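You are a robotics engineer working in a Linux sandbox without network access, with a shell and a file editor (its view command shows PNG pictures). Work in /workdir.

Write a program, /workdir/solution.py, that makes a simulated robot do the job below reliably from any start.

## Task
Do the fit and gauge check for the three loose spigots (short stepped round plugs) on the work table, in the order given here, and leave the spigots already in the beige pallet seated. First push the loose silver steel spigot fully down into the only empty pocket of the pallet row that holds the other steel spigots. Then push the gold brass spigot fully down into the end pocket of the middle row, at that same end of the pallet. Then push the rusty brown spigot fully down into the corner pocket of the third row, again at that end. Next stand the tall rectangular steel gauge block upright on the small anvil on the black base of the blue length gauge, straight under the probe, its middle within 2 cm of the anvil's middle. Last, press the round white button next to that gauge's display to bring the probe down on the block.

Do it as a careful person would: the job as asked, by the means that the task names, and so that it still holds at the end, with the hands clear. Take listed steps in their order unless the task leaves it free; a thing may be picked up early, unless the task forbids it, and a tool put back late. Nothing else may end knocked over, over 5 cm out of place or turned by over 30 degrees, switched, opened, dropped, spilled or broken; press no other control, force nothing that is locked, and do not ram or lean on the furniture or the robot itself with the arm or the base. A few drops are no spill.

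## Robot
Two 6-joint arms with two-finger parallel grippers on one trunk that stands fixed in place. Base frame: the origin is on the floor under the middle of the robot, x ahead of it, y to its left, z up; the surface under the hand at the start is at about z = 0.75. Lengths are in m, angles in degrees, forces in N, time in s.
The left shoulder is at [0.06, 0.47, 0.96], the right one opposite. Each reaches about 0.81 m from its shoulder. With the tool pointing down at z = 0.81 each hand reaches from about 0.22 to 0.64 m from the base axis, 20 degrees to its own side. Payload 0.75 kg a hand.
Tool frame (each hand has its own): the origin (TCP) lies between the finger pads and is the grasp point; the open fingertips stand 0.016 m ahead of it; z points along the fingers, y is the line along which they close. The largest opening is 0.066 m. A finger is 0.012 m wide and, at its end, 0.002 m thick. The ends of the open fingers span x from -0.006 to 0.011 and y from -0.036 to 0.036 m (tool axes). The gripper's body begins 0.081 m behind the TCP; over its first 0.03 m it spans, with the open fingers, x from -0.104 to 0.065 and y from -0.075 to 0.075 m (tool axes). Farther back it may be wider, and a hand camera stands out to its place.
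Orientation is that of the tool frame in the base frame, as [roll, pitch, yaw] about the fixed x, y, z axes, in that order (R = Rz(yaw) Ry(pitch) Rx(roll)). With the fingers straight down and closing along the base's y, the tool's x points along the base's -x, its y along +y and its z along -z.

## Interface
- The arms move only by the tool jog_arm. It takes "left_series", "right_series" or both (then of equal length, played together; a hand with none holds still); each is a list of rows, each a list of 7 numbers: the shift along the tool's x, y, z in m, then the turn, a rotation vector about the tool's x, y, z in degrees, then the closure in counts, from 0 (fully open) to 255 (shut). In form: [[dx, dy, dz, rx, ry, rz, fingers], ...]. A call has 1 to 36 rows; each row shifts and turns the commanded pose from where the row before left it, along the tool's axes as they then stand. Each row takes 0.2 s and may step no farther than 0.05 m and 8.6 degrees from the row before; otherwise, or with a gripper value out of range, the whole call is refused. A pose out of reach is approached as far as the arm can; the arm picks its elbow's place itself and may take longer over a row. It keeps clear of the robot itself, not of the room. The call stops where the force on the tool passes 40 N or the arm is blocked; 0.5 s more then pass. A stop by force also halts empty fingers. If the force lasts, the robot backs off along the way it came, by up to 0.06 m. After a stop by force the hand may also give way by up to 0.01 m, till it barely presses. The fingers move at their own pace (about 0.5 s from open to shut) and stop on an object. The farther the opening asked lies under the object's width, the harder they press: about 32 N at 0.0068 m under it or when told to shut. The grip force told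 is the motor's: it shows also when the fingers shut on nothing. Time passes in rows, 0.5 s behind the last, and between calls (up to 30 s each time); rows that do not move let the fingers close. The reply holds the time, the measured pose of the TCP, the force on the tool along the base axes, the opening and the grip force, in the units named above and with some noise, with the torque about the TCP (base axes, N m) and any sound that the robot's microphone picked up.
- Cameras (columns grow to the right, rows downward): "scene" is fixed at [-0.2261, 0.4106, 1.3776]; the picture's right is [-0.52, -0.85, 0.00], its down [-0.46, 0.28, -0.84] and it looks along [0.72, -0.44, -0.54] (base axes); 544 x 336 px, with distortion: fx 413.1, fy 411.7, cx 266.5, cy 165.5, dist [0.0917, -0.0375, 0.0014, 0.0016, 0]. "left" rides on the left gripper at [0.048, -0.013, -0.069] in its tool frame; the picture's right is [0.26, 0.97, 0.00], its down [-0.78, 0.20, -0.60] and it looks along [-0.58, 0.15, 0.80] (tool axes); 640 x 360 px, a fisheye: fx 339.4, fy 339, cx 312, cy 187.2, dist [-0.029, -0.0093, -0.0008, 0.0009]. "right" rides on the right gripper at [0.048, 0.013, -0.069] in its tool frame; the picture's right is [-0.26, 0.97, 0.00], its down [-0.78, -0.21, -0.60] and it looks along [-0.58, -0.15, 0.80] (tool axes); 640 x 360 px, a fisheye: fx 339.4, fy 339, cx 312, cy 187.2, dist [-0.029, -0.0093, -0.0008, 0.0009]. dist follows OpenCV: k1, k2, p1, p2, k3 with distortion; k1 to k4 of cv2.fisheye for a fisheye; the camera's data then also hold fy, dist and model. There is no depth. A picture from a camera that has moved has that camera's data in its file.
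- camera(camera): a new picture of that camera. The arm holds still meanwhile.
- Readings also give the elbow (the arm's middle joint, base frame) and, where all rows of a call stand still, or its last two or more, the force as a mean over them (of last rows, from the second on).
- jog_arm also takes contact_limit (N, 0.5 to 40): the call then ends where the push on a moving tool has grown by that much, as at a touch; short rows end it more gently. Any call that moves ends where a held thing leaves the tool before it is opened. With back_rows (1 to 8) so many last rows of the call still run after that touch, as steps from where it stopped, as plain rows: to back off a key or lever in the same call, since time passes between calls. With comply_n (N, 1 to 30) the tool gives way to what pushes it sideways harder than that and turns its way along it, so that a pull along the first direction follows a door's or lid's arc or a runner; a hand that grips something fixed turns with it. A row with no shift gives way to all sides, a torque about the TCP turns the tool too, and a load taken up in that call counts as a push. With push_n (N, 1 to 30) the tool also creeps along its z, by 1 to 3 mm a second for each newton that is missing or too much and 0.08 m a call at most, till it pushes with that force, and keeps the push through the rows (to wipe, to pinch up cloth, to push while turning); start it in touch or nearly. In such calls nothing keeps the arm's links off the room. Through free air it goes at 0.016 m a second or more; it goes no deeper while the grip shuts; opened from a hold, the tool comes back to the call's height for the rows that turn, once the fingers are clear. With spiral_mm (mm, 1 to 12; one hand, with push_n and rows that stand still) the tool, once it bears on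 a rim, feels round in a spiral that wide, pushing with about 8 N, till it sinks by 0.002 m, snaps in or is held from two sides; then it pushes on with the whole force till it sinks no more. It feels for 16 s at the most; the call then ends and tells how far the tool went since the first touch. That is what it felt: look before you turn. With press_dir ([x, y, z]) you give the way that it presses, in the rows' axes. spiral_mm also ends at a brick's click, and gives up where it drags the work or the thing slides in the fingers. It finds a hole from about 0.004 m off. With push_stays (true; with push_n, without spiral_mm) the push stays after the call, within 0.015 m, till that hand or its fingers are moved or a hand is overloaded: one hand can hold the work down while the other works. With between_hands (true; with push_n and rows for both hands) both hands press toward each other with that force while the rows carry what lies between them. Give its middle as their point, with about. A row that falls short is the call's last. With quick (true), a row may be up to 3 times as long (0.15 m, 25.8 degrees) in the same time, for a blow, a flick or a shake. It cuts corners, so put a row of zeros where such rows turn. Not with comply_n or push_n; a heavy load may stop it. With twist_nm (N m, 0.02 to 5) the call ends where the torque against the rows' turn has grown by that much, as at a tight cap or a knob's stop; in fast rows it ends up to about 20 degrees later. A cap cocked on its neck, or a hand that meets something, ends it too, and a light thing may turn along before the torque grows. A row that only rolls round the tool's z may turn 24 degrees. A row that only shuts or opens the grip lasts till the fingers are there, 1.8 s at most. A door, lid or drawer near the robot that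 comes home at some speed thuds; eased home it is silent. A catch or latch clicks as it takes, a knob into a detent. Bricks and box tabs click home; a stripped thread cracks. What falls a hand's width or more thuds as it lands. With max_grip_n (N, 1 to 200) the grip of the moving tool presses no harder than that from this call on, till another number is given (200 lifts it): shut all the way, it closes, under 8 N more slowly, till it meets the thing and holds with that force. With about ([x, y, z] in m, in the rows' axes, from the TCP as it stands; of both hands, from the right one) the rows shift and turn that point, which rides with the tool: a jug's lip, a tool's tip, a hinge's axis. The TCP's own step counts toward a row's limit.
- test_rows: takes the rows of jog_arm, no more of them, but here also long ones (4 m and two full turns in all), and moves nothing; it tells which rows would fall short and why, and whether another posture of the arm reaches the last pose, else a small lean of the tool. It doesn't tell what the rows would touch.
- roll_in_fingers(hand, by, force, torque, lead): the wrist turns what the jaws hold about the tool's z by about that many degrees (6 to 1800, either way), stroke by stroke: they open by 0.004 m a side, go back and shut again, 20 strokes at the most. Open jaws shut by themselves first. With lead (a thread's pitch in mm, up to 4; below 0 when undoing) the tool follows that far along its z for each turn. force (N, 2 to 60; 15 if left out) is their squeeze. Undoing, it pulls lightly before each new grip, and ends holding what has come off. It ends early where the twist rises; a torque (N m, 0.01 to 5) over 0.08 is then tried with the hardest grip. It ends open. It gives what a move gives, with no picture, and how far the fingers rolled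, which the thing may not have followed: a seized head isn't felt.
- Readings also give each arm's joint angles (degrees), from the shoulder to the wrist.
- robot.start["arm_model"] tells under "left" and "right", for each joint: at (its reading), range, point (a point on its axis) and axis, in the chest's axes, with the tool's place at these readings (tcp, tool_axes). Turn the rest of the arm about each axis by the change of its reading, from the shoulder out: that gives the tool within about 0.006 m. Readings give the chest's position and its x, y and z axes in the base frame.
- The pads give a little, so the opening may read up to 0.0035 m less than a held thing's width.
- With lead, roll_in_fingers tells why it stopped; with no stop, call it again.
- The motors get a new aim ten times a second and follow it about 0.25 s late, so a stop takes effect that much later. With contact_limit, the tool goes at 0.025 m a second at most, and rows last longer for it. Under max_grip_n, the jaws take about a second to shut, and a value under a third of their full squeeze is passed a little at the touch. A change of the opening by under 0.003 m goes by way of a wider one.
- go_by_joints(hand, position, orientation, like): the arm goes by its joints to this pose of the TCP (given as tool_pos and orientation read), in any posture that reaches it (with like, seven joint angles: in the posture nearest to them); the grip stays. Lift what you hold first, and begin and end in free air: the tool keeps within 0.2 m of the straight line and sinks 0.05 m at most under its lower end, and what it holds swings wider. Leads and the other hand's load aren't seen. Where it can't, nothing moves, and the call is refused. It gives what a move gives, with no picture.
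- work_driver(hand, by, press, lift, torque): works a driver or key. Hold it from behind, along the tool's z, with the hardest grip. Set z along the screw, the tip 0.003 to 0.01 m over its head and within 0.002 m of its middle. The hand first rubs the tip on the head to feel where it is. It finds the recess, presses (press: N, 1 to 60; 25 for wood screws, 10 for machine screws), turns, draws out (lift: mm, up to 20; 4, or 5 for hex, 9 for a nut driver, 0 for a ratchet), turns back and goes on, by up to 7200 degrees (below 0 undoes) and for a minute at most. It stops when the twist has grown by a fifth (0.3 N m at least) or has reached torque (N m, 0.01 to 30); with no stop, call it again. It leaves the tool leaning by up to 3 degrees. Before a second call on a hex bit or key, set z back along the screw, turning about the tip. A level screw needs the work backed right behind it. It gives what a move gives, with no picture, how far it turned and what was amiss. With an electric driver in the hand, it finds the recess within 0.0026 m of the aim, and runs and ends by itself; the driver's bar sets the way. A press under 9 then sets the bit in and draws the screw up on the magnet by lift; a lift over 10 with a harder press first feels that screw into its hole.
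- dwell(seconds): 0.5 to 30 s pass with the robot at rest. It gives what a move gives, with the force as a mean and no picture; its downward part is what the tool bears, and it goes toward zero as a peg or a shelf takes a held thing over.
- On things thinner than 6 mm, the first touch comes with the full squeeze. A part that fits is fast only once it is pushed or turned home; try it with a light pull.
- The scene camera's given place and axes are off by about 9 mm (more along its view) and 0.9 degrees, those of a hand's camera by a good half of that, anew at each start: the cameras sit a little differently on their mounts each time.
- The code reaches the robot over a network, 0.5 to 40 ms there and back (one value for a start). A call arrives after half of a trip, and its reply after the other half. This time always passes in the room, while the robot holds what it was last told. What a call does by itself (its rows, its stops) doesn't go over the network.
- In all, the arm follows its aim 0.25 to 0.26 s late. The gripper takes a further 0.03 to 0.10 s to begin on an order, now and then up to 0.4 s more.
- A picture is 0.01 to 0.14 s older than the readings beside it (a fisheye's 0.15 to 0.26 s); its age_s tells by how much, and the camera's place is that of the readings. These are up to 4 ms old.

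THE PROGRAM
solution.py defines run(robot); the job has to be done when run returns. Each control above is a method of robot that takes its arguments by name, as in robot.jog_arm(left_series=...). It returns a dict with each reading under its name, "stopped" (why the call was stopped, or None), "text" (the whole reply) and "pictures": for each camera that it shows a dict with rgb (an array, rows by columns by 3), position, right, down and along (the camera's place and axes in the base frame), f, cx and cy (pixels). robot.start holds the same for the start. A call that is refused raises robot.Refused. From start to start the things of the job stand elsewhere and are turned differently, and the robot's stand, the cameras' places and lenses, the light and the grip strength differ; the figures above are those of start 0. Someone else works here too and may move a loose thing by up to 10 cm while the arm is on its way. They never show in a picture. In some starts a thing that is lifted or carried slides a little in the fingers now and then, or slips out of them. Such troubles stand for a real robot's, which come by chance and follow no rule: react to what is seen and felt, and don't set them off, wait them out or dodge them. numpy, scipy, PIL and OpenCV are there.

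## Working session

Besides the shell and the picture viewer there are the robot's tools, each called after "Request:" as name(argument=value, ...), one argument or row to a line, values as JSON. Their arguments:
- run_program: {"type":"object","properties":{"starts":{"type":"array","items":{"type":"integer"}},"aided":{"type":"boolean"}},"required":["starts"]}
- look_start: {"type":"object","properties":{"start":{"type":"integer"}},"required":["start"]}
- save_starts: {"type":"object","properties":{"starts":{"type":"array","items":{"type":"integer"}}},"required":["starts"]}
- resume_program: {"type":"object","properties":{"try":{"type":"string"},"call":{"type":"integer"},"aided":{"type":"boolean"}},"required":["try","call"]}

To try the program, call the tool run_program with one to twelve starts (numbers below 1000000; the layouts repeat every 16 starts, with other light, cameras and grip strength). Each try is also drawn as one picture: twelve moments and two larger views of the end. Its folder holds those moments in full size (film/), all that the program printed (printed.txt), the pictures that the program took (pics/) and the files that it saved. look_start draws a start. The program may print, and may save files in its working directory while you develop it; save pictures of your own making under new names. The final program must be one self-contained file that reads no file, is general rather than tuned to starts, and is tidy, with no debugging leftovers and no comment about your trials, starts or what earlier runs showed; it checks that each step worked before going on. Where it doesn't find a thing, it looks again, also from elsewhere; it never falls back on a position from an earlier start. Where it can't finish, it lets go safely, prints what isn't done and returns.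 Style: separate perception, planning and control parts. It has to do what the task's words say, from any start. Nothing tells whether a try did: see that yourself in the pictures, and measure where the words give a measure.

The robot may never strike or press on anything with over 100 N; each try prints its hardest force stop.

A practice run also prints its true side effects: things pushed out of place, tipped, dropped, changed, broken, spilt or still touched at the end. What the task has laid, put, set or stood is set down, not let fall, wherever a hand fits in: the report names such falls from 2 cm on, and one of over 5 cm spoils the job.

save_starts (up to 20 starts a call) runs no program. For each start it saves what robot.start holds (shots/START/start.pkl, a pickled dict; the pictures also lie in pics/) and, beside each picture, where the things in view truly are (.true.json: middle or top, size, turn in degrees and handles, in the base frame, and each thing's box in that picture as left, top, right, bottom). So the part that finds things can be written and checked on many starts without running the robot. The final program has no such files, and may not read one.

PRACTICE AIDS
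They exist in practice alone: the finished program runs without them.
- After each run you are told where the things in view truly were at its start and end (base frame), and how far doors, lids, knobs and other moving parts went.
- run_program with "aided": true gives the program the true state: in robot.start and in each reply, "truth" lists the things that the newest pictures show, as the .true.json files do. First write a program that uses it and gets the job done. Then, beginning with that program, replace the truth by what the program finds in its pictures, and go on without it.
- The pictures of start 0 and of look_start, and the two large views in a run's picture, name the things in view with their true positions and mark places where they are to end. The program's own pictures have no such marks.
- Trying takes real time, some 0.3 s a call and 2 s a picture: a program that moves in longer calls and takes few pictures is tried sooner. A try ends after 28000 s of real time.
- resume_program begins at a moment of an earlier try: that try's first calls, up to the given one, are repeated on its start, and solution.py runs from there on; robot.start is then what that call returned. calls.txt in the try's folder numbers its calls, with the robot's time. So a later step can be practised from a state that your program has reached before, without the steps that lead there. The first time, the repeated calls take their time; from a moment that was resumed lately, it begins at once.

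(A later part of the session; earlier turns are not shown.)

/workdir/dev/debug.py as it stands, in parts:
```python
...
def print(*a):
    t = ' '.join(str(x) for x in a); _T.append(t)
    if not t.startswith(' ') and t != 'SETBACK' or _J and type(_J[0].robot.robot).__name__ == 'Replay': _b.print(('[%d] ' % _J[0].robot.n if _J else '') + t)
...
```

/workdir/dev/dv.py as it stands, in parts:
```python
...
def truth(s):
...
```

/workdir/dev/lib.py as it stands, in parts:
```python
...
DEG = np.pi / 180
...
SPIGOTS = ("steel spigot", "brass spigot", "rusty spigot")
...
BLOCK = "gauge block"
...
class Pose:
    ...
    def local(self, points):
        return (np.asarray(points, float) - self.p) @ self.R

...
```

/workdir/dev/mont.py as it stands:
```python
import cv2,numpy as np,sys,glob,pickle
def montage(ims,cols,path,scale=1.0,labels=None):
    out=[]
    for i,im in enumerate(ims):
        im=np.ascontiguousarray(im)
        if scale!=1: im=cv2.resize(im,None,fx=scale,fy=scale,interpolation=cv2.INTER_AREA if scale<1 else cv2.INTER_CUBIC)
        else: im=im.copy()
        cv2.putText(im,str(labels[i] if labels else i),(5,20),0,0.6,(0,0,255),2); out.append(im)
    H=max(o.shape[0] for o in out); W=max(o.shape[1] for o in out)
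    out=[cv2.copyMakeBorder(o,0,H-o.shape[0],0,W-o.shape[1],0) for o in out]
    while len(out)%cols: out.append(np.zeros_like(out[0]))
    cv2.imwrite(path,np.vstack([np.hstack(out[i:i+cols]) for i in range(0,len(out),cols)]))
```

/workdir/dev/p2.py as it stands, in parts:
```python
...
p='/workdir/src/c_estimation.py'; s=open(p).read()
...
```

Request:
run_program(
  starts=[100,101,102,103,104,105,106,107],
  aided=false,
)

```text
start 100: the program ran to its end; ended at 527 s after 187 calls; force stops 0; side effects: none; picture: runs/016_start100/film.png
truly, at the start (base frame, m): steel spigot middle [0.351, -0.204, 0.765], turned 164.0 degrees; fifth front pallet pocket top [0.285, -0.024, 0.767], turned -90.0 degrees; brass spigot middle [0.295, -0.119, 0.765], turned 26.0 degrees; fifth middle pallet pocket top [0.353, -0.024, 0.767], turned -90.0 degrees; rusty spigot middle [0.277, -0.245, 0.765], turned -119.0 degrees; fifth back pallet pocket top [0.447, -0.024, 0.767], turned -90.0 degrees; gauge block middle [0.306, -0.325, 0.775], turned -152.0 degrees; gauge anvil top [0.65, -0.285, 0.785], turned -90.0 degrees; white measure button middle [0.556, -0.32, 0.776], slid to -0.0 (shut 0.0, open 0.004); steel spigot middle [0.285, 0.048, 0.783], turned -90.0 degrees; steel spigot middle [0.285, 0.12, 0.783], turned -90.0 degrees; parts pallet middle [0.385, 0.12, 0.765], turned -90.0 degrees; steel spigot middle [0.285, 0.192, 0.783], turned -90.0 degrees; gauge probe middle [0.65, -0.285, 0.975], slid to 0.0 (shut 0.0, open 0.11); green wheel button middle [0.565, -0.445, 0.814], slid to -0.0 (shut 0.0, open 0.004); steel spigot middle [0.285, 0.264, 0.783], turned -90.0 degrees
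truly, at the end (base frame, m): steel spigot middle [0.288, -0.022, 0.783], turned 161.0 degrees; fifth front pallet pocket top [0.285, -0.024, 0.767], turned -90.0 degrees; brass spigot middle [0.354, -0.024, 0.783], turned 25.0 degrees; fifth middle pallet pocket top [0.353, -0.024, 0.767], turned -90.0 degrees; rusty spigot middle [0.449, -0.022, 0.783], turned -148.0 degrees; fifth back pallet pocket top [0.447, -0.024, 0.767], turned -90.0 degrees; gauge block middle [0.648, -0.284, 0.81], turned -12.0 degrees; gauge anvil top [0.65, -0.285, 0.785], turned -90.0 degrees; white measure button middle [0.556, -0.32, 0.776], slid to -0.0 (shut 0.0, open 0.004); green wheel button middle [0.565, -0.445, 0.814], slid to -0.0 (shut 0.0, open 0.004); red stop button middle [0.565, -0.5, 0.814], slid to -0.0 (shut 0.0, open 0.004); blue cycle button middle [0.565, -0.555, 0.814], slid to -0.0 (shut 0.0, open 0.004); hatch switch middle [0.565, -0.625, 0.822], turned to 0.0 degrees (shut 0.0, open 90.0); gauge probe middle [0.65, -0.285, 0.975], slid to 0.0 (shut 0.0, open 0.11)
truly, parts that move: white measure button slides from 0 (shut) to 4 (open) mm: -0 at the start, -0 to 2.8 on the way, -0 at the end; gauge probe slides from 0 (shut) to 110 (open) mm: 0 at the start, 0 to 36.9 on the way, 0 at the end; green wheel button slides from 0 (shut) to 4 (open) mm: -0 at the start, -0 to -0 on the way, -0 at the end; red stop button slides from 0 (shut) to 4 (open) mm: -0 at the start, -0 to -0 on the way, -0 at the end; blue cycle button slides from 0 (shut) to 4 (open) mm: -0 at the start, -0 to -0 on the way, -0 at the end; hatch switch turns from 0 (shut) to 90 (open) degrees: 0 at the start, 0 to 0 on the way, 0 at the end; yellow reset button slides from 0 (shut)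 to 4 (open) mm: -0 at the start, -0 to -0 on the way, -0 at the end; second table drawer slides from 0 (shut) to 340 (open) mm: 0 at the start, 0 to 0 on the way, 0 at the end
[186] The job is done.
[187] calls 187 cpu 37 wall 820

start 101: the program ran to its end; ended at 341 s after 156 calls; force stops 0; side effects: none; picture: runs/016_start101/film.png
truly, at the start (base frame, m): steel spigot middle [0.442, -0.316, 0.765], turned 64.0 degrees; fifth front pallet pocket top [0.277, -0.165, 0.767], turned -91.0 degrees; brass spigot middle [0.321, -0.319, 0.765], turned 70.0 degrees; fifth middle pallet pocket top [0.345, -0.167, 0.767], turned -91.0 degrees; rusty spigot middle [0.29, -0.434, 0.765], turned -176.0 degrees; fifth back pallet pocket top [0.439, -0.169, 0.767], turned -91.0 degrees; gauge block middle [0.47, -0.392, 0.775], turned 153.0 degrees; gauge anvil top [0.65, -0.285, 0.785], turned -90.0 degrees; white measure button middle [0.556, -0.32, 0.776], slid to -0.0 (shut 0.0, open 0.004); steel spigot middle [0.281, -0.022, 0.783], turned -91.0 degrees; steel spigot middle [0.282, 0.049, 0.783], turned -91.0 degrees; steel spigot middle [0.276, -0.094, 0.783], turned -89.0 degrees; steel spigot middle [0.281, 0.125, 0.783], turned -92.0 degrees; parts pallet middle [0.38, -0.024, 0.765], turned -91.0 degrees; green wheel button middle [0.565, -0.445, 0.814], slid to -0.0 (shut 0.0, open 0.004); red stop button middle [0.565, -0.5, 0.814], slid to -0.0 (shut 0.0, open 0.004)
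truly, at the end (base frame, m): steel spigot middle [0.278, -0.163, 0.783], turned 57.0 degrees; fifth front pallet pocket top [0.277, -0.165, 0.767], turned -91.0 degrees; brass spigot middle [0.347, -0.165, 0.783], turned 74.0 degrees; fifth middle pallet pocket top [0.345, -0.167, 0.767], turned -91.0 degrees; rusty spigot middle [0.441, -0.168, 0.783], turned -171.0 degrees; fifth back pallet pocket top [0.439, -0.169, 0.767], turned -91.0 degrees; gauge block middle [0.648, -0.284, 0.81], turned 167.0 degrees; gauge anvil top [0.65, -0.285, 0.785], turned -90.0 degrees; white measure button middle [0.556, -0.32, 0.776], slid to -0.0 (shut 0.0, open 0.004); green wheel button middle [0.565, -0.445, 0.814], slid to -0.0 (shut 0.0, open 0.004); red stop button middle [0.565, -0.5, 0.814], slid to -0.0 (shut 0.0, open 0.004); blue cycle button middle [0.565, -0.555, 0.814], slid to -0.0 (shut 0.0, open 0.004); hatch switch middle [0.565, -0.625, 0.822], turned to 0.0 degrees (shut 0.0, open 90.0); gauge probe middle [0.65, -0.285, 0.975], slid to 0.0 (shut 0.0, open 0.11)
truly, parts that move: white measure button slides from 0 (shut) to 4 (open) mm: -0 at the start, -0 to 3.4 on the way, -0 at the end; green wheel button slides from 0 (shut) to 4 (open) mm: -0 at the start, -0 to -0 on the way, -0 at the end; red stop button slides from 0 (shut) to 4 (open) mm: -0 at the start, -0 to -0 on the way, -0 at the end; blue cycle button slides from 0 (shut) to 4 (open) mm: -0 at the start, -0 to -0 on the way, -0 at the end; hatch switch turns from 0 (shut) to 90 (open) degrees: 0 at the start, 0 to 0 on the way, 0 at the end; gauge probe slides from 0 (shut) to 110 (open) mm: 0 at the start, 0 to 35.3 on the way, 0 at the end; yellow reset button slides from 0 (shut) to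 4 (open) mm: -0 at the start, -0 to -0 on the way, -0 at the end; chuck switch turns from 0 (shut) to 90 (open) degrees: 0 at the start, 0 to 0 on the way, 0 at the end
[155] The job is done.
[156] calls 156 cpu 40 wall 580

start 102: the program ran to its end; ended at 561 s after 197 calls; force stops 0; side effects: none; picture: runs/016_start102/film.png
truly, at the start (base frame, m): steel spigot middle [0.477, -0.063, 0.765], turned -87.0 degrees; fifth front pallet pocket top [0.335, 0.071, 0.767], turned -90.0 degrees; brass spigot middle [0.387, -0.093, 0.765], turned 9.0 degrees; fifth middle pallet pocket top [0.403, 0.071, 0.767], turned -90.0 degrees; rusty spigot middle [0.318, -0.126, 0.765], turned -173.0 degrees; fifth back pallet pocket top [0.497, 0.071, 0.767], turned -90.0 degrees; gauge block middle [0.445, -0.249, 0.775], turned -116.0 degrees; gauge anvil top [0.7, -0.185, 0.785], turned -90.0 degrees; white measure button middle [0.606, -0.22, 0.776], slid to -0.0 (shut 0.0, open 0.004); steel spigot middle [0.335, 0.143, 0.783], turned -90.0 degrees; steel spigot middle [0.335, 0.215, 0.783], turned -90.0 degrees; parts pallet middle [0.435, 0.215, 0.765], turned -90.0 degrees; steel spigot middle [0.335, 0.287, 0.783], turned -90.0 degrees; gauge probe middle [0.7, -0.185, 0.975], slid to 0.0 (shut 0.0, open 0.11); green wheel button middle [0.615, -0.345, 0.814], slid to -0.0 (shut 0.0, open 0.004); red stop button middle [0.615, -0.4, 0.814], slid to -0.0 (shut 0.0, open 0.004)
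truly, at the end (base frame, m): steel spigot middle [0.335, 0.074, 0.783], turned -80.0 degrees; fifth front pallet pocket top [0.335, 0.071, 0.767], turned -90.0 degrees; brass spigot middle [0.404, 0.073, 0.783], turned 49.0 degrees; fifth middle pallet pocket top [0.403, 0.071, 0.767], turned -90.0 degrees; rusty spigot middle [0.498, 0.069, 0.783], turned -160.0 degrees; fifth back pallet pocket top [0.497, 0.071, 0.767], turned -90.0 degrees; gauge block middle [0.698, -0.186, 0.81], turned -86.0 degrees; gauge anvil top [0.7, -0.185, 0.785], turned -90.0 degrees; white measure button middle [0.606, -0.22, 0.776], slid to -0.0 (shut 0.0, open 0.004); steel spigot middle [0.335, 0.359, 0.783], turned -90.0 degrees; steel spigot middle [0.335, 0.287, 0.783], turned -90.0 degrees; steel spigot middle [0.335, 0.215, 0.783], turned -90.0 degrees; hatch switch middle [0.615, -0.525, 0.822], turned to 0.0 degrees (shut 0.0, open 90.0); blue cycle button middle [0.615, -0.455, 0.814], slid to -0.0 (shut 0.0, open 0.004)
truly, parts that move: white measure button slides from 0 (shut) to 4 (open) mm: -0 at the start, -0 to 3.1 on the way, -0 at the end; gauge probe slides from 0 (shut) to 110 (open) mm: 0 at the start, 0 to 39.5 on the way, 0 at the end; green wheel button slides from 0 (shut) to 4 (open) mm: -0 at the start, -0 to -0 on the way, -0 at the end; red stop button slides from 0 (shut) to 4 (open) mm: -0 at the start, -0 to -0 on the way, -0 at the end; blue cycle button slides from 0 (shut) to 4 (open) mm: -0 at the start, -0 to -0 on the way, -0 at the end; second table drawer slides from 0 (shut) to 340 (open) mm: 0 at the start, 0 to 0 on the way, 0 at the end; third table drawer slides from 0 (shut) to 340 (open) mm: 0 at the start, 0 to 0 on the way, 0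 at the end; yellow reset button slides from 0 (shut) to 4 (open) mm: -0 at the start, -0 to -0 on the way, -0 at the end
[155] Setback: the gauge block has moved.
[193] The job is done.
[197] calls 197 cpu 41 wall 822

start 103: the program ran to its end; ended at 504 s after 197 calls; force stops 0; side effects: none; picture: runs/016_start103/film.png
truly, at the start (base frame, m): steel spigot middle [0.383, -0.138, 0.765], turned 66.0 degrees; fifth front pallet pocket top [0.285, -0.011, 0.767], turned -90.0 degrees; brass spigot middle [0.306, -0.112, 0.765], turned -91.0 degrees; fifth middle pallet pocket top [0.353, -0.011, 0.767], turned -90.0 degrees; rusty spigot middle [0.257, -0.185, 0.765], turned 60.0 degrees; fifth back pallet pocket top [0.447, -0.011, 0.767], turned -90.0 degrees; gauge block middle [0.296, -0.319, 0.775], turned -128.0 degrees; gauge anvil top [0.65, -0.285, 0.785], turned -90.0 degrees; white measure button middle [0.556, -0.32, 0.776], slid to -0.0 (shut 0.0, open 0.004); steel spigot middle [0.285, 0.061, 0.783], turned -90.0 degrees; steel spigot middle [0.285, 0.133, 0.783], turned -90.0 degrees; parts pallet middle [0.385, 0.133, 0.765], turned -90.0 degrees; steel spigot middle [0.285, 0.205, 0.783], turned -90.0 degrees; gauge probe middle [0.65, -0.285, 0.975], slid to 0.0 (shut 0.0, open 0.11); steel spigot middle [0.285, 0.277, 0.783], turned -90.0 degrees; green wheel button middle [0.565, -0.445, 0.814], slid to -0.0 (shut 0.0, open 0.004)
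truly, at the end (base frame, m): steel spigot middle [0.285, -0.009, 0.783], turned 72.0 degrees; fifth front pallet pocket top [0.285, -0.011, 0.767], turned -90.0 degrees; brass spigot middle [0.352, -0.012, 0.783], turned -90.0 degrees; fifth middle pallet pocket top [0.353, -0.011, 0.767], turned -90.0 degrees; rusty spigot middle [0.448, -0.008, 0.783], turned 11.0 degrees; fifth back pallet pocket top [0.447, -0.011, 0.767], turned -90.0 degrees; gauge block middle [0.65, -0.285, 0.81], turned -13.0 degrees; gauge anvil top [0.65, -0.285, 0.785], turned -90.0 degrees; white measure button middle [0.556, -0.32, 0.776], slid to -0.0 (shut 0.0, open 0.004); steel spigot middle [0.285, 0.277, 0.783], turned -90.0 degrees; steel spigot middle [0.285, 0.205, 0.783], turned -90.0 degrees; green wheel button middle [0.565, -0.445, 0.814], slid to -0.0 (shut 0.0, open 0.004); red stop button middle [0.565, -0.5, 0.814], slid to -0.0 (shut 0.0, open 0.004); blue cycle button middle [0.565, -0.555, 0.814], slid to -0.0 (shut 0.0, open 0.004); hatch switch middle [0.565, -0.625, 0.822], turned to 0.0 degrees (shut 0.0, open 90.0); gauge probe middle [0.65, -0.285, 0.975], slid to 0.0 (shut 0.0, open 0.11)
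truly, parts that move: white measure button slides from 0 (shut) to 4 (open) mm: -0 at the start, -0 to 3.2 on the way, -0 at the end; gauge probe slides from 0 (shut) to 110 (open) mm: 0 at the start, 0 to 33.7 on the way, 0 at the end; green wheel button slides from 0 (shut) to 4 (open) mm: -0 at the start, -0 to -0 on the way, -0 at the end; red stop button slides from 0 (shut) to 4 (open) mm: -0 at the start, -0 to -0 on the way, -0 at the end; blue cycle button slides from 0 (shut) to 4 (open) mm: -0 at the start, -0 to -0 on the way, -0 at the end; second table drawer slides from 0 (shut) to 340 (open) mm: 0 at the start, 0 to 0 on the way, 0 at the end; third table drawer slides from 0 (shut) to 340 (open) mm: 0 at the start, 0 to 0 on the way, 0 at the end; hatch switch turns from 0 (shut) to 90 (open) degrees: 0 at the start, 0 to 0 on the way, 0 at the end
[196] The job is done.
[197] calls 197 cpu 41 wall 807

start 104: the program ran to its end; ended at 596 s after 198 calls; force stops 0; side effects: none; picture: runs/016_start104/film.png
truly, at the start (base frame, m): steel spigot middle [0.418, -0.129, 0.765], turned -130.0 degrees; fifth front pallet pocket top [0.332, -0.01, 0.767], turned -90.0 degrees; brass spigot middle [0.333, -0.099, 0.765], turned -83.0 degrees; fifth middle pallet pocket top [0.4, -0.011, 0.767], turned -90.0 degrees; rusty spigot middle [0.328, -0.206, 0.765], turned 161.0 degrees; fifth back pallet pocket top [0.494, -0.012, 0.767], turned -90.0 degrees; gauge block middle [0.449, -0.206, 0.775], turned -37.0 degrees; gauge anvil top [0.7, -0.135, 0.785], turned -90.0 degrees; white measure button middle [0.606, -0.17, 0.776], slid to -0.0 (shut 0.0, open 0.004); red stop button middle [0.615, -0.35, 0.814], slid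 to -0.0 (shut 0.0, open 0.004); blue cycle button middle [0.615, -0.405, 0.814], slid to -0.0 (shut 0.0, open 0.004); green wheel button middle [0.615, -0.295, 0.814], slid to -0.0 (shut 0.0, open 0.004); steel spigot middle [0.333, 0.061, 0.783], turned -90.0 degrees; hatch switch middle [0.615, -0.475, 0.822], turned to 0.0 degrees (shut 0.0, open 90.0); steel spigot middle [0.334, 0.133, 0.783], turned -90.0 degrees; yellow reset button middle [0.674, -0.405, 0.814], slid to -0.0 (shut 0.0, open 0.004)
truly, at the end (base frame, m): steel spigot middle [0.333, -0.008, 0.783], turned -132.0 degrees; fifth front pallet pocket top [0.332, -0.01, 0.767], turned -91.0 degrees; brass spigot middle [0.399, -0.011, 0.783], turned -91.0 degrees; fifth middle pallet pocket top [0.4, -0.011, 0.767], turned -91.0 degrees; rusty spigot middle [0.496, -0.009, 0.783], turned 115.0 degrees; fifth back pallet pocket top [0.494, -0.012, 0.767], turned -91.0 degrees; gauge block middle [0.697, -0.133, 0.81], turned 16.0 degrees; gauge anvil top [0.7, -0.135, 0.785], turned -90.0 degrees; white measure button middle [0.606, -0.17, 0.776], slid to -0.0 (shut 0.0, open 0.004)
truly, parts that move: white measure button slides from 0 (shut) to 4 (open) mm: -0 at the start, -0 to 4 on the way, -0 at the end; red stop button slides from 0 (shut) to 4 (open) mm: -0 at the start, -0 to -0 on the way, -0 at the end; blue cycle button slides from 0 (shut) to 4 (open) mm: -0 at the start, -0 to -0 on the way, -0 at the end; green wheel button slides from 0 (shut) to 4 (open) mm: -0 at the start, -0 to -0 on the way, -0 at the end; hatch switch turns from 0 (shut) to 90 (open) degrees: 0 at the start, 0 to 0 on the way, 0 at the end; yellow reset button slides from 0 (shut) to 4 (open) mm: -0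 at the start, -0 to -0 on the way, -0 at the end; chuck switch turns from 0 (shut) to 90 (open) degrees: 0 at the start, 0 to 0 on the way, 0 at the end; gauge probe slides from 0 (shut) to 110 (open) mm: 0 at the start, 0 to 46.9 on the way, 0 at the end
[197] The job is done.
[198] calls 198 cpu 49 wall 873

start 105: the program ran to its end; ended at 406 s after 171 calls; force stops 0; side effects: none; picture: runs/016_start105/film.png
truly, at the start (base frame, m): steel spigot middle [0.44, 0.299, 0.765], turned 3.0 degrees; fifth front pallet pocket top [0.335, 0.43, 0.767], turned -90.0 degrees; brass spigot middle [0.369, 0.271, 0.765], turned 146.0 degrees; fifth middle pallet pocket top [0.403, 0.43, 0.767], turned -90.0 degrees; rusty spigot middle [0.336, 0.131, 0.765], turned -90.0 degrees; fifth back pallet pocket top [0.497, 0.43, 0.767], turned -90.0 degrees; gauge block middle [0.517, 0.143, 0.775], turned -20.0 degrees; gauge anvil top [0.7, 0.265, 0.785], turned -90.0 degrees; white measure button middle [0.606, 0.23, 0.776], slid to -0.0 (shut 0.0, open 0.004); steel spigot middle [0.335, 0.502, 0.783], turned -90.0 degrees; red stop button middle [0.615, 0.05, 0.814], slid to -0.0 (shut 0.0, open 0.004); blue cycle button middle [0.615, -0.005, 0.814], slid to -0.0 (shut 0.0, open 0.004); green wheel button middle [0.615, 0.105, 0.814], slid to -0.0 (shut 0.0, open 0.004); hatch switch middle [0.615, -0.075, 0.822], turned to 0.0 degrees (shut 0.0, open 90.0); steel spigot middle [0.335, 0.574, 0.783], turned -90.0 degrees; gauge probe middle [0.7, 0.265, 0.975], slid to 0.0 (shut 0.0, open 0.11)
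truly, at the end (base frame, m): steel spigot middle [0.335, 0.43, 0.783], turned 51.0 degrees; fifth front pallet pocket top [0.335, 0.43, 0.767], turned -90.0 degrees; brass spigot middle [0.403, 0.431, 0.783], turned 149.0 degrees; fifth middle pallet pocket top [0.403, 0.43, 0.767], turned -90.0 degrees; rusty spigot middle [0.499, 0.429, 0.783], turned -86.0 degrees; fifth back pallet pocket top [0.497, 0.43, 0.767], turned -90.0 degrees; gauge block middle [0.699, 0.262, 0.81], turned 2.0 degrees; gauge anvil top [0.7, 0.265, 0.785], turned -90.0 degrees; white measure button middle [0.606, 0.23, 0.776], slid to -0.0 (shut 0.0, open 0.004); vice jaw middle [0.289, -0.44, 0.82], slid to 0.0 (shut 0.0, open 0.08); vice screw bar middle [0.215, -0.44, 0.796], turned to 0.0 degrees (shut 0.0, open 200.0); steel spigot middle [0.335, 0.502, 0.783], turned -90.0 degrees; steel spigot middle [0.335, 0.574, 0.783], turned -90.0 degrees; steel spigot middle [0.335, 0.646, 0.783], turned -90.0 degrees; parts pallet middle [0.435, 0.574, 0.765], turned -90.0 degrees; steel spigot middle [0.335, 0.718, 0.783], turned -90.0 degrees
truly, parts that move: white measure button slides from 0 (shut) to 4 (open) mm: -0 at the start, -0 to 2.7 on the way, -0 at the end; red stop button slides from 0 (shut) to 4 (open) mm: -0 at the start, -0 to -0 on the way, -0 at the end; blue cycle button slides from 0 (shut) to 4 (open) mm: -0 at the start, -0 to -0 on the way, -0 at the end; green wheel button slides from 0 (shut) to 4 (open) mm: -0 at the start, -0 to -0 on the way, -0 at the end; hatch switch turns from 0 (shut) to 90 (open) degrees: 0 at the start, 0 to 0 on the way, 0 at the end; gauge probe slides from 0 (shut) to 110 (open) mm: 0 at the start, 0 to 0 on the way, 0 at the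 end; chuck switch turns from 0 (shut) to 90 (open) degrees: 0 at the start, 0 to 0 on the way, 0 at the end; press ram slides from 0 (shut) to 73 (open) mm: -0 at the start, -0 to -0 on the way, -0 at the end
[47] Setback: the steel spigot isn't where it was.
[170] The job is done.
[171] calls 171 cpu 38 wall 670

start 106: the program ran to its end; ended at 437 s after 166 calls; force stops 0; side effects: none; picture: runs/016_start106/film.png
truly, at the start (base frame, m): steel spigot middle [0.37, -0.259, 0.765], turned -48.0 degrees; fifth front pallet pocket top [0.285, -0.114, 0.767], turned -90.0 degrees; brass spigot middle [0.276, -0.275, 0.765], turned 179.0 degrees; fifth middle pallet pocket top [0.353, -0.114, 0.767], turned -90.0 degrees; rusty spigot middle [0.283, -0.382, 0.765], turned 45.0 degrees; fifth back pallet pocket top [0.447, -0.114, 0.767], turned -90.0 degrees; gauge block middle [0.46, -0.249, 0.775], turned -16.0 degrees; gauge anvil top [0.65, -0.285, 0.785], turned -90.0 degrees; white measure button middle [0.556, -0.32, 0.776], slid to -0.0 (shut 0.0, open 0.004); steel spigot middle [0.285, -0.042, 0.783], turned -90.0 degrees; steel spigot middle [0.285, 0.03, 0.783], turned -90.0 degrees; steel spigot middle [0.285, 0.102, 0.783], turned -90.0 degrees; parts pallet middle [0.385, 0.03, 0.765], turned -90.0 degrees; steel spigot middle [0.285, 0.174, 0.783], turned -90.0 degrees; green wheel button middle [0.565, -0.445, 0.814], slid to -0.0 (shut 0.0, open 0.004); red stop button middle [0.565, -0.5, 0.814], slid to -0.0 (shut 0.0, open 0.004)
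truly, at the end (base frame, m): steel spigot middle [0.285, -0.112, 0.783], turned -49.0 degrees; fifth front pallet pocket top [0.285, -0.114, 0.767], turned -90.0 degrees; brass spigot middle [0.352, -0.113, 0.783], turned 175.0 degrees; fifth middle pallet pocket top [0.353, -0.114, 0.767], turned -90.0 degrees; rusty spigot middle [0.448, -0.111, 0.783], turned 42.0 degrees; fifth back pallet pocket top [0.447, -0.114, 0.767], turned -90.0 degrees; gauge block middle [0.649, -0.283, 0.81], turned -13.0 degrees; gauge anvil top [0.65, -0.285, 0.785], turned -90.0 degrees; white measure button middle [0.556, -0.32, 0.776], slid to -0.0 (shut 0.0, open 0.004); green wheel button middle [0.565, -0.445, 0.814], slid to -0.0 (shut 0.0, open 0.004); red stop button middle [0.565, -0.5, 0.814], slid to -0.0 (shut 0.0, open 0.004); blue cycle button middle [0.565, -0.555, 0.814], slid to -0.0 (shut 0.0, open 0.004); steel spigot middle [0.285, 0.174, 0.783], turned -90.0 degrees; hatch switch middle [0.565, -0.625, 0.822], turned to 0.0 degrees (shut 0.0, open 90.0)
truly, parts that move: white measure button slides from 0 (shut) to 4 (open) mm: -0 at the start, -0 to 4 on the way, -0 at the end; green wheel button slides from 0 (shut) to 4 (open) mm: -0 at the start, -0 to -0 on the way, -0 at the end; red stop button slides from 0 (shut) to 4 (open) mm: -0 at the start, -0 to -0 on the way, -0 at the end; blue cycle button slides from 0 (shut) to 4 (open) mm: -0 at the start, -0 to -0 on the way, -0 at the end; gauge probe slides from 0 (shut) to 110 (open) mm: 0 at the start, 0 to 46.6 on the way, 0 at the end; hatch switch turns from 0 (shut) to 90 (open) degrees: 0 at the start, 0 to 0 on the way, 0 at the end; yellow reset button slides from 0 (shut) to 4 (open) mm: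 -0 at the start, -0 to -0 on the way, -0 at the end; third table drawer slides from 0 (shut) to 340 (open) mm: 0 at the start, 0 to 0 on the way, 0 at the end
[165] The job is done.
[166] calls 166 cpu 36 wall 699

start 107: the program ran to its end; ended at 460 s after 188 calls; force stops 0; side effects: none; picture: runs/016_start107/film.png
truly, at the start (base frame, m): steel spigot middle [0.464, 0.14, 0.765], turned -110.0 degrees; fifth front pallet pocket top [0.335, 0.323, 0.767], turned -90.0 degrees; brass spigot middle [0.302, 0.172, 0.765], turned 11.0 degrees; fifth middle pallet pocket top [0.403, 0.323, 0.767], turned -90.0 degrees; rusty spigot middle [0.312, 0.046, 0.765], turned 8.0 degrees; fifth back pallet pocket top [0.497, 0.323, 0.767], turned -90.0 degrees; gauge block middle [0.4, 0.178, 0.775], turned -153.0 degrees; gauge anvil top [0.7, 0.165, 0.785], turned -90.0 degrees; white measure button middle [0.606, 0.13, 0.776], slid to -0.0 (shut 0.0, open 0.004); steel spigot middle [0.335, 0.395, 0.783], turned -90.0 degrees; steel spigot middle [0.335, 0.467, 0.783], turned -90.0 degrees; steel spigot middle [0.335, 0.539, 0.783], turned -90.0 degrees; parts pallet middle [0.435, 0.467, 0.765], turned -90.0 degrees; green wheel button middle [0.615, 0.005, 0.814], slid to -0.0 (shut 0.0, open 0.004); red stop button middle [0.615, -0.05, 0.814], slid to -0.0 (shut 0.0, open 0.004); third table drawer middle [0.42, 0.026, 0.63], slid to 0.0 (shut 0.0, open 0.34)
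truly, at the end (base frame, m): steel spigot middle [0.338, 0.32, 0.783], turned -111.0 degrees; fifth front pallet pocket top [0.335, 0.323, 0.767], turned -90.0 degrees; brass spigot middle [0.406, 0.322, 0.783], turned 14.0 degrees; fifth middle pallet pocket top [0.403, 0.323, 0.767], turned -90.0 degrees; rusty spigot middle [0.5, 0.322, 0.783], turned 8.0 degrees; fifth back pallet pocket top [0.497, 0.323, 0.767], turned -90.0 degrees; gauge block middle [0.699, 0.161, 0.81], turned 174.0 degrees; gauge anvil top [0.7, 0.165, 0.785], turned -90.0 degrees; white measure button middle [0.606, 0.13, 0.776], slid to -0.0 (shut 0.0, open 0.004); vice jaw middle [0.289, -0.54, 0.82], slid to 0.0 (shut 0.0, open 0.08); vice screw bar middle [0.215, -0.54, 0.796], turned to 0.0 degrees (shut 0.0, open 200.0); steel spigot middle [0.335, 0.467, 0.783], turned -90.0 degrees; steel spigot middle [0.335, 0.395, 0.783], turned -90.0 degrees; steel spigot middle [0.335, 0.539, 0.783], turned -90.0 degrees; steel spigot middle [0.335, 0.611, 0.783], turned -90.0 degrees; parts pallet middle [0.435, 0.467, 0.765], turned -90.0 degrees
truly, parts that move: white measure button slides from 0 (shut) to 4 (open) mm: -0 at the start, -0 to 3.1 on the way, -0 at the end; green wheel button slides from 0 (shut) to 4 (open) mm: -0 at the start, -0 to -0 on the way, -0 at the end; red stop button slides from 0 (shut) to 4 (open) mm: -0 at the start, -0 to -0 on the way, -0 at the end; third table drawer slides from 0 (shut) to 340 (open) mm: 0 at the start, 0 to 0 on the way, 0 at the end; blue cycle button slides from 0 (shut) to 4 (open) mm: -0 at the start, -0 to -0 on the way, -0 at the end; hatch switch turns from 0 (shut) to 90 (open) degrees: 0 at the start, 0 to 0 on the way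, 0 at the end; chuck switch turns from 0 (shut) to 90 (open) degrees: 0 at the start, 0 to 0 on the way, 0 at the end; vice jaw slides from 0 (shut) to 80 (open) mm: 0 at the start, 0 to 0 on the way, 0 at the end
[185] The job is done.
[188] calls 188 cpu 44 wall 733
```

View /workdir/runs/016_start105/film.png

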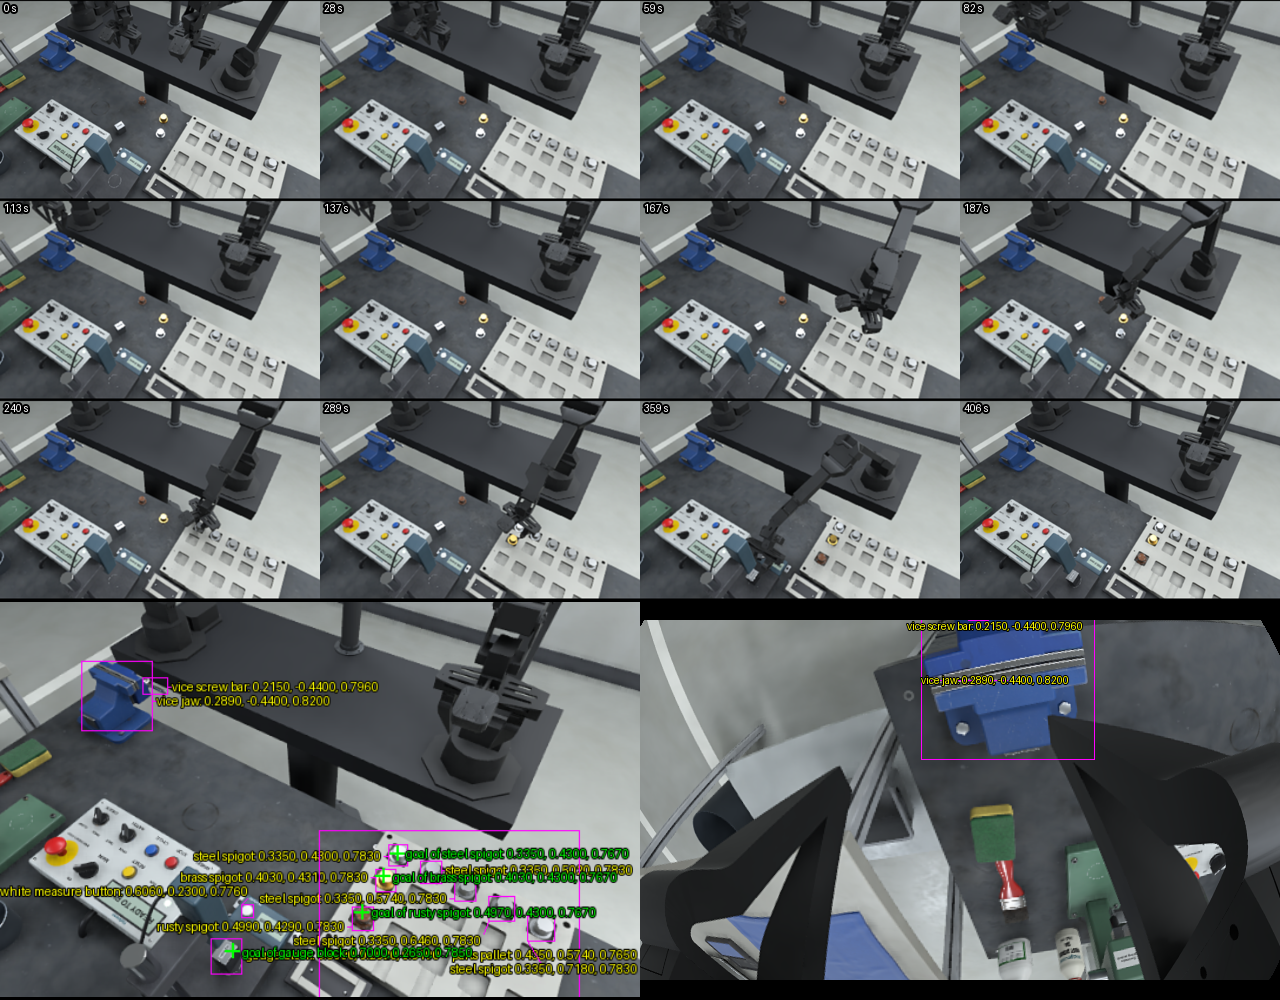

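```bash
cd /workdir && tail -25 runs/016_start105/trace.txt; ls runs/016_start105 runs/016_start105/pics | tail -12; grep -h "shows_length" runs/016_*/trace.txt; cat dev/pv.py
```

```text
  lower (np.True_, (array([1.9, 0.1, 1.8]), np.float64(0.2)))
    [150] drive l n=1 head [0 0 0 0 0 0] err [-0.    0.05 -0.08 -0.07  0.02  0.07] mm [ 0.2 -0.1 -0.1] F [16.5, -7.0, -1.7]
    [152] drive l n=7 head [-1 -1  1  0  0  0] err [-0.02 -0.39 -0.06  0.42  0.05 -0.61] mm [ 1.3 -0.5  4.9] F [15.0, -6.3, -9.9]
  [153 left]
  confirm (False, '0.74 0.49', array([ 4.2, -1.7,  1.4]))
    [155] drive l n=23 head [ 1  1 -1 -1  1 -1] err [-0.1  -0.26 -0.58 -0.    0.22  0.15] mm [ 1.6 -1.6  5.8] F [-14.7, 5.9, -1.5]
  [156 left]
  confirm (True, '0.73 1.00', array([ 2.8, -1.4,  1.7]))
    [158] drive l n=6 head [ 1  1 -1 -1 -1  1] err [-0.08 -0.17 -0.4  -0.31  0.06  0.16] mm [ 1.5 -2.3  4.2] F [-17.9, 5.8, 2.5]
  [159 left]
    [160] drive l n=4 head [-1  1  1  0  0  0] err [-0.03 -0.25 -0.09 -0.11  0.24 -0.21] mm [ 0.1 -0.7  2.9] F [-2.4, 2.7, 4.1]
    [161] drive l n=1 head [-1 -1  1  0  0  0] err [-0.   -0.12  0.08  0.34 -0.3  -0.44] mm [1.1 0.6 1. ] F [20.3, -8.1, -5.3]
  [162 left]
    [163] drive l n=1 head [ 1  1 -1  0  0  0] err [-0.18 -0.28  0.07  0.2   0.37 -0.06] mm [-1.5 -1.1  2. ] F [-17.9, 5.7, 4.1]
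    [164] drive l n=1 head [-1 -1  1  0  0  0] err [-0.12 -0.15  0.13 -0.29 -0.25  0.24] mm [-0.2 -1.9  1.2] F [22.7, -7.7, -5.4]
    [165] drive l n=1 head [-1 -1 -1  0  0  0] err [ 0.04  0.2   0.08 -0.    0.42  0.15] mm [-2.1  1.1 -3. ] F [14.3, -3.9, -5.9]
  [166] sound heard click
    [166] drive l n=8 head [ 0  1 -1  0  0  0] err [ 0.06  0.52 -0.21 -0.13  0.08  0.04] mm [-0.4  0.5 -4.2] F [-17.7, 5.7, 5.3]
    [167] drive l n=7 head [ 0 -1  1  0  0  0] err [ 0.07  0.13 -0.23  0.11 -0.51 -0.29] mm [2.9 0.2 0.6] F [21.9, -7.9, -4.1]
    [169] drive l n=5 head [ 1 -1  1  1  1  1] err [ 0.37 -0.04  0.04  0.4   0.08  0.43] mm [1.2 4.5 0.2] F [18.7, -7.3, -5.2]
  [170 left]
  shows_length True
The job is done.
    [171] drive l n=26 head [ 1 -1  1 -1  1 -1] err [ 0.01  0.6  -0.26 -0.06 -0.18  0.01] mm [ 2.7 -0.2 -0.7] F [11.1, -1.3, 5.5]
calls 171 cpu 38 wall 670
182_left.json
182_left.png
186_left.json
186_left.png
190_left.json
190_left.png
193_left.json
193_left.png
196_left.json
196_left.png
205_left.json
205_left.png
  shows_length True
  shows_length True
  shows_length True
  shows_length True
  shows_length True
  shows_length True
  shows_length True
  shows_length True
"""pv.py RUN call call ... : montage of the pictures taken at these calls (my numbering)"""
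import sys; from rp import *
r=Replay(sys.argv[1]); keys=sorted(r.files)
calls=[int(a) for a in sys.argv[2:]]
ims=[]
for c in calls:
    i=keys[c] if c<0 else c-1
    im=cv2.imread(r.files[i]); im=cv2.resize(im,(640,360)); im=np.clip((im/255.)**.8*255,0,255).astype(np.uint8); cv2.putText(im,str(i+1),(5,20),0,.6,(0,255,255),2); ims.append(im)
if len(ims)%2: ims.append(ims[0]*0)
cv2.imwrite('../v/m.png',np.vstack([np.hstack(ims[i:i+2]) for i in range(0,len(ims),2)]))
```

View /workdir/runs/016_start105/pics/205_left.png

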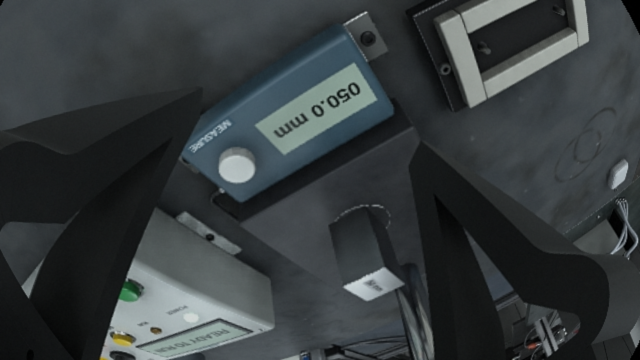

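```bash
cd /workdir && for r in runs/016_*; do echo $r; grep -E "^  (lower|choose_grasp|confirm)" $r/trace.txt | sed 's/np\.//g; s/array//g; s/float64//g' | tr -s ' ' | grep -E "False|choose" | cut -c1-110; done; cat dev/dv.py | head -40
```

```text
runs/016_start100
 choose_grasp ('steel spigot', 'right', 0.93, True)
 choose_grasp ('brass spigot', 'right', 0.43, True)
 choose_grasp ('rusty spigot', 'right', 1.09, True)
 lower (False_, (([2.7, 3.7, 3.1]), (8.2)))
 choose_grasp ('gauge block', 'right', 4.74, True)
runs/016_start101
 choose_grasp ('steel spigot', 'right', 0.48, True)
 lower (False, (([ 0.7, 1.4, 17.5]), (3.6)))
 choose_grasp ('brass spigot', 'right', 0.43, True)
 choose_grasp ('rusty spigot', 'right', 0.47, True)
 lower (False, (([ 0.9, -1.7, 15.3]), (0.9)))
 choose_grasp ('gauge block', 'right', 3.97, True)
runs/016_start102
 choose_grasp ('steel spigot', 'right', 1.53, True)
 lower (False, (([ 0.9, 2.5, 18.2]), (2.7)))
 choose_grasp ('brass spigot', 'right', 1.77, True)
 choose_grasp ('rusty spigot', 'left', 2.36, True)
 lower (False, (([ 1.6, -0.6, 18.1]), (1.1)))
 choose_grasp ('gauge block', 'right', 4.35, True)
 choose_grasp ('gauge block', 'right', 3.88, True)
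runs/016_start103
 choose_grasp ('steel spigot', 'right', 0.93, True)
 lower (False, (([ 1.5, 2.9, 18.3]), (1.3)))
 lower (False, (([-0.7, -2.1, 14.2]), (2.7)))
 choose_grasp ('brass spigot', 'right', 0.53, True)
 lower (False, (([ 1.9, 2.2, 19.8]), (2.2)))
 lower (False, (([ 0.1, -1.7, 13.9]), (0.8)))
 lower (False, (([-1.6, -2.2, 14.7]), (2.4)))
 choose_grasp ('rusty spigot', 'right', 1.47, True)
 choose_grasp ('gauge block', 'right', 4.32, True)
runs/016_start104
 choose_grasp ('steel spigot', 'right', 0.94, True)
 choose_grasp ('brass spigot', 'right', 0.69, True)
 lower (False, (([ 1.9, 1.7, 17.9]), (1.5)))
 choose_grasp ('rusty spigot', 'right', 1.9, True)
 lower (False, (([-1.5, 0.7, 17.1]), (4.9)))
 choose_grasp ('gauge block', 'right', 5.24, True)
runs/016_start105
 choose_grasp ('steel spigot', 'left', 0.42, True)
 choose_grasp ('steel spigot', 'left', 0.62, True)
 lower (False, (([ 1.7, -1. , 16.9]), (1.4)))
 choose_grasp ('brass spigot', 'left', 0.43, True)
 choose_grasp ('rusty spigot', 'left', 0.43, True)
 choose_grasp ('gauge block', 'left', 4.83, True)
 confirm (False, '0.74 0.49', ([ 4.2, -1.7, 1.4]))
runs/016_start106
 choose_grasp ('steel spigot', 'right', 0.93, True)
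 choose_grasp ('brass spigot', 'right', 0.42, True)
 choose_grasp ('rusty spigot', 'right', 0.46, True)
 choose_grasp ('gauge block', 'right', 3.87, True)
runs/016_start107
 choose_grasp ('steel spigot', 'left', 0.42, True)
 lower (False, (([ 1.7, -1.3, 17.6]), (0.5)))
 choose_grasp ('brass spigot', 'left', 0.43, True)
 choose_grasp ('rusty spigot', 'left', 0.43, True)
 lower (False, (([-1.4, 1.1, 18.3]), (1.9)))
 choose_grasp ('gauge block', 'left', 4.03, True)
from lib import *
import pickle, json, time, glob
from mont import montage
def bgr(v,g=.7): return np.clip((v.rgb[:,:,::-1]/255.)**g*255,0,255).astype(np.uint8)
def show(v,items,S=2,mask=True,im=None):
    im=bgr(v)
    if mask: im[...,2]=np.where(v.free<.5,np.minimum(im[...,2].astype(int)+40,255),im[...,2])
    im=cv2.resize(im,None,fx=S,fy=S,interpolation=cv2.INTER_CUBIC)
    for o,pose,*rest in items:
        col=rest[0] if rest else (0,255,0)
        uv=v.project(pose(o(pose.local(v.pose.p))[:,:3]))
        for u in uv:
            if abs(u).max()<3000: cv2.circle(im,tuple(np.round(((u+.5)*S-.5)*8).astype(int).tolist()),6,col,-1,cv2.LINE_AA,3)
        if len(rest)>1: cv2.putText(im,rest[1],tuple(int(k) for k in np.clip(uv.min(0)*S,0,3000)),0,.45,(0,255,255),1)
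    return im
def rpose(r,h): return Pose(r[h+'_tool_pos'],Rotation.from_euler('xyz',r[h+'_orientation'],degrees=True).as_matrix())
def logpics(path): return [l for l in pickle.load(open(path,'rb')) if 'pic' in l]
def start(s): return pickle.load(open(f'../shots/{s}/start.pkl','rb'))
def truth(s):
    T={}
    for f in sorted(glob.glob(f'../shots/{s}/pics/*.true.json')):
        for t in json.load(open(f))['things']:
            if t['name']=='steel spigot' and t['centre'][2]>.775: continue
            T.setdefault(t['name'],t)
    a=np.array(T['fifth front pallet pocket']['top']); b=np.array(T['fifth back pallet pocket']['top']); yaw=np.arctan2(*(b-a)[[1,0]])
    c=a-turn_z(yaw)@[-.1,-.144,0]; out={'pallet':Pose.standing(c[0],c[1],yaw)}
    g=T['gauge anvil']; out['gauge']=Pose.standing(*g['top'][:2],(g['yaw']+90)*DEG)
    for n in SPIGOTS+(BLOCK,): out[n]=Pose.standing(*T[n]['centre'][:2],T[n]['yaw']*DEG)
    return out
def cviews():
    for o in pickle.load(open('views.pkl','rb')):
        T=truth(o['s']); v=View(o['pic']); v.pose=T['pallet']*o['pose']; v.hide_fingers(T['pallet']*o['tool'],o['gap']); yield o,v,T
def crop(v,pose,outline,w=.035,N=300,raw=None):
    uv=v.project(pose(.017*UP)); w=w*v.focal[0]/np.linalg.norm(pose.p-v.pose.p); S=N/2/w
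    M=np.array([[S,0,N/2-S*uv[0]],[0,S,N/2-S*uv[1]]]); im=cv2.warpAffine(bgr(v,.8),M,(N,N),flags=cv2.INTER_CUBIC)
    for u in v.project(pose(outline(pose.local(v.pose.p))[:,:3])): cv2.circle(im,tuple(np.round(M@[*u,1]).astype(int).tolist()),1,(0,255,0),-1)
    return im
```

```bash
cd /workdir/dev && python - <<'E'
from dv import *
for s in range(16):
    T=truth(s); g=T['gauge']; p=T['pallet']
    print(s,'gauge',g.p[:2].round(3),round(g.yaw/DEG),'pallet',p.p[:2].round(3),round(p.yaw/DEG),'rel',g.local(p.p)[:2].round(3),' parts(rel pallet)',*[p.local(T[n].p)[:2].round(2) for n in SPIGOTS+(BLOCK,)])
E
```

```text
0 gauge [0.7   0.165] 0 pallet [0.43  0.426] -1 rel [-0.27   0.261]  parts(rel pallet) [ 0.05 -0.26] [-0.08 -0.28] [-0.02 -0.32] [-0.09 -0.39]
1 gauge [ 0.65  -0.285] 0 pallet [0.385 0.139] 0 rel [-0.265  0.424]  parts(rel pallet) [ 0.02 -0.3 ] [-0.12 -0.29] [-0.04 -0.36] [ 0.1 -0.4]
2 gauge [ 0.7   -0.235] 0 pallet [0.435 0.155] 0 rel [-0.265  0.39 ]  parts(rel pallet) [-0.04 -0.32] [-0.13 -0.33] [-0.13 -0.43] [ 0.05 -0.32]
3 gauge [ 0.65  -0.285] 0 pallet [0.385 0.028] 0 rel [-0.265  0.313]  parts(rel pallet) [-0.03 -0.24] [-0.13 -0.32] [-0.06 -0.38] [ 0.   -0.36]
4 gauge [ 0.65  -0.285] 0 pallet [0.385 0.12 ] 0 rel [-0.265  0.405]  parts(rel pallet) [-0.03 -0.32] [-0.09 -0.24] [-0.11 -0.36] [-0.08 -0.44]
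5 gauge [ 0.65  -0.285] 0 pallet [ 0.38  -0.024] -1 rel [-0.27   0.261]  parts(rel pallet) [ 0.07 -0.29] [-0.05 -0.3 ] [-0.08 -0.41] [ 0.1  -0.37]
6 gauge [ 0.7   -0.185] 0 pallet [0.435 0.215] 0 rel [-0.265  0.4  ]  parts(rel pallet) [ 0.04 -0.28] [-0.05 -0.31] [-0.12 -0.34] [ 0.01 -0.46]
7 gauge [ 0.65  -0.285] 0 pallet [0.385 0.133] 0 rel [-0.265  0.418]  parts(rel pallet) [-0.   -0.27] [-0.08 -0.24] [-0.13 -0.32] [-0.09 -0.45]
8 gauge [ 0.7   -0.135] 0 pallet [0.434 0.133] -1 rel [-0.266  0.268]  parts(rel pallet) [-0.01 -0.26] [-0.1  -0.23] [-0.1  -0.34] [ 0.02 -0.34]
9 gauge [0.7   0.265] 0 pallet [0.435 0.574] 0 rel [-0.265  0.309]  parts(rel pallet) [ 0.   -0.27] [-0.07 -0.3 ] [-0.1  -0.44] [ 0.08 -0.43]
10 gauge [ 0.65  -0.285] 0 pallet [0.385 0.03 ] 0 rel [-0.265  0.315]  parts(rel pallet) [-0.02 -0.29] [-0.11 -0.3 ] [-0.1  -0.41] [ 0.08 -0.28]
11 gauge [0.7   0.165] 0 pallet [0.435 0.467] 0 rel [-0.265  0.302]  parts(rel pallet) [ 0.03 -0.33] [-0.13 -0.3 ] [-0.12 -0.42] [-0.04 -0.29]
12 gauge [ 0.65  -0.285] 0 pallet [ 0.379 -0.025] -1 rel [-0.271  0.26 ]  parts(rel pallet) [ 0.03 -0.31] [-0.08 -0.24] [-0.09 -0.33] [ 0.11 -0.34]
13 gauge [ 0.7   -0.335] 0 pallet [0.435 0.158] 0 rel [-0.265  0.493]  parts(rel pallet) [-0.02 -0.3 ] [-0.1  -0.24] [-0.05 -0.44] [ 0.01 -0.5 ]
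14 gauge [ 0.435 -0.555] -45 pallet [ 0.597 -0.02 ] -45 rel [-0.264  0.493]  parts(rel pallet) [ 0.04 -0.32] [-0.11 -0.27] [-0.07 -0.35] [ 0.   -0.41]
15 gauge [ 0.7   -0.185] 0 pallet [0.435 0.244] 0 rel [-0.265  0.429]  parts(rel pallet) [ 0.01 -0.3 ] [-0.04 -0.23] [-0.03 -0.4 ] [ 0.03 -0.41]
```

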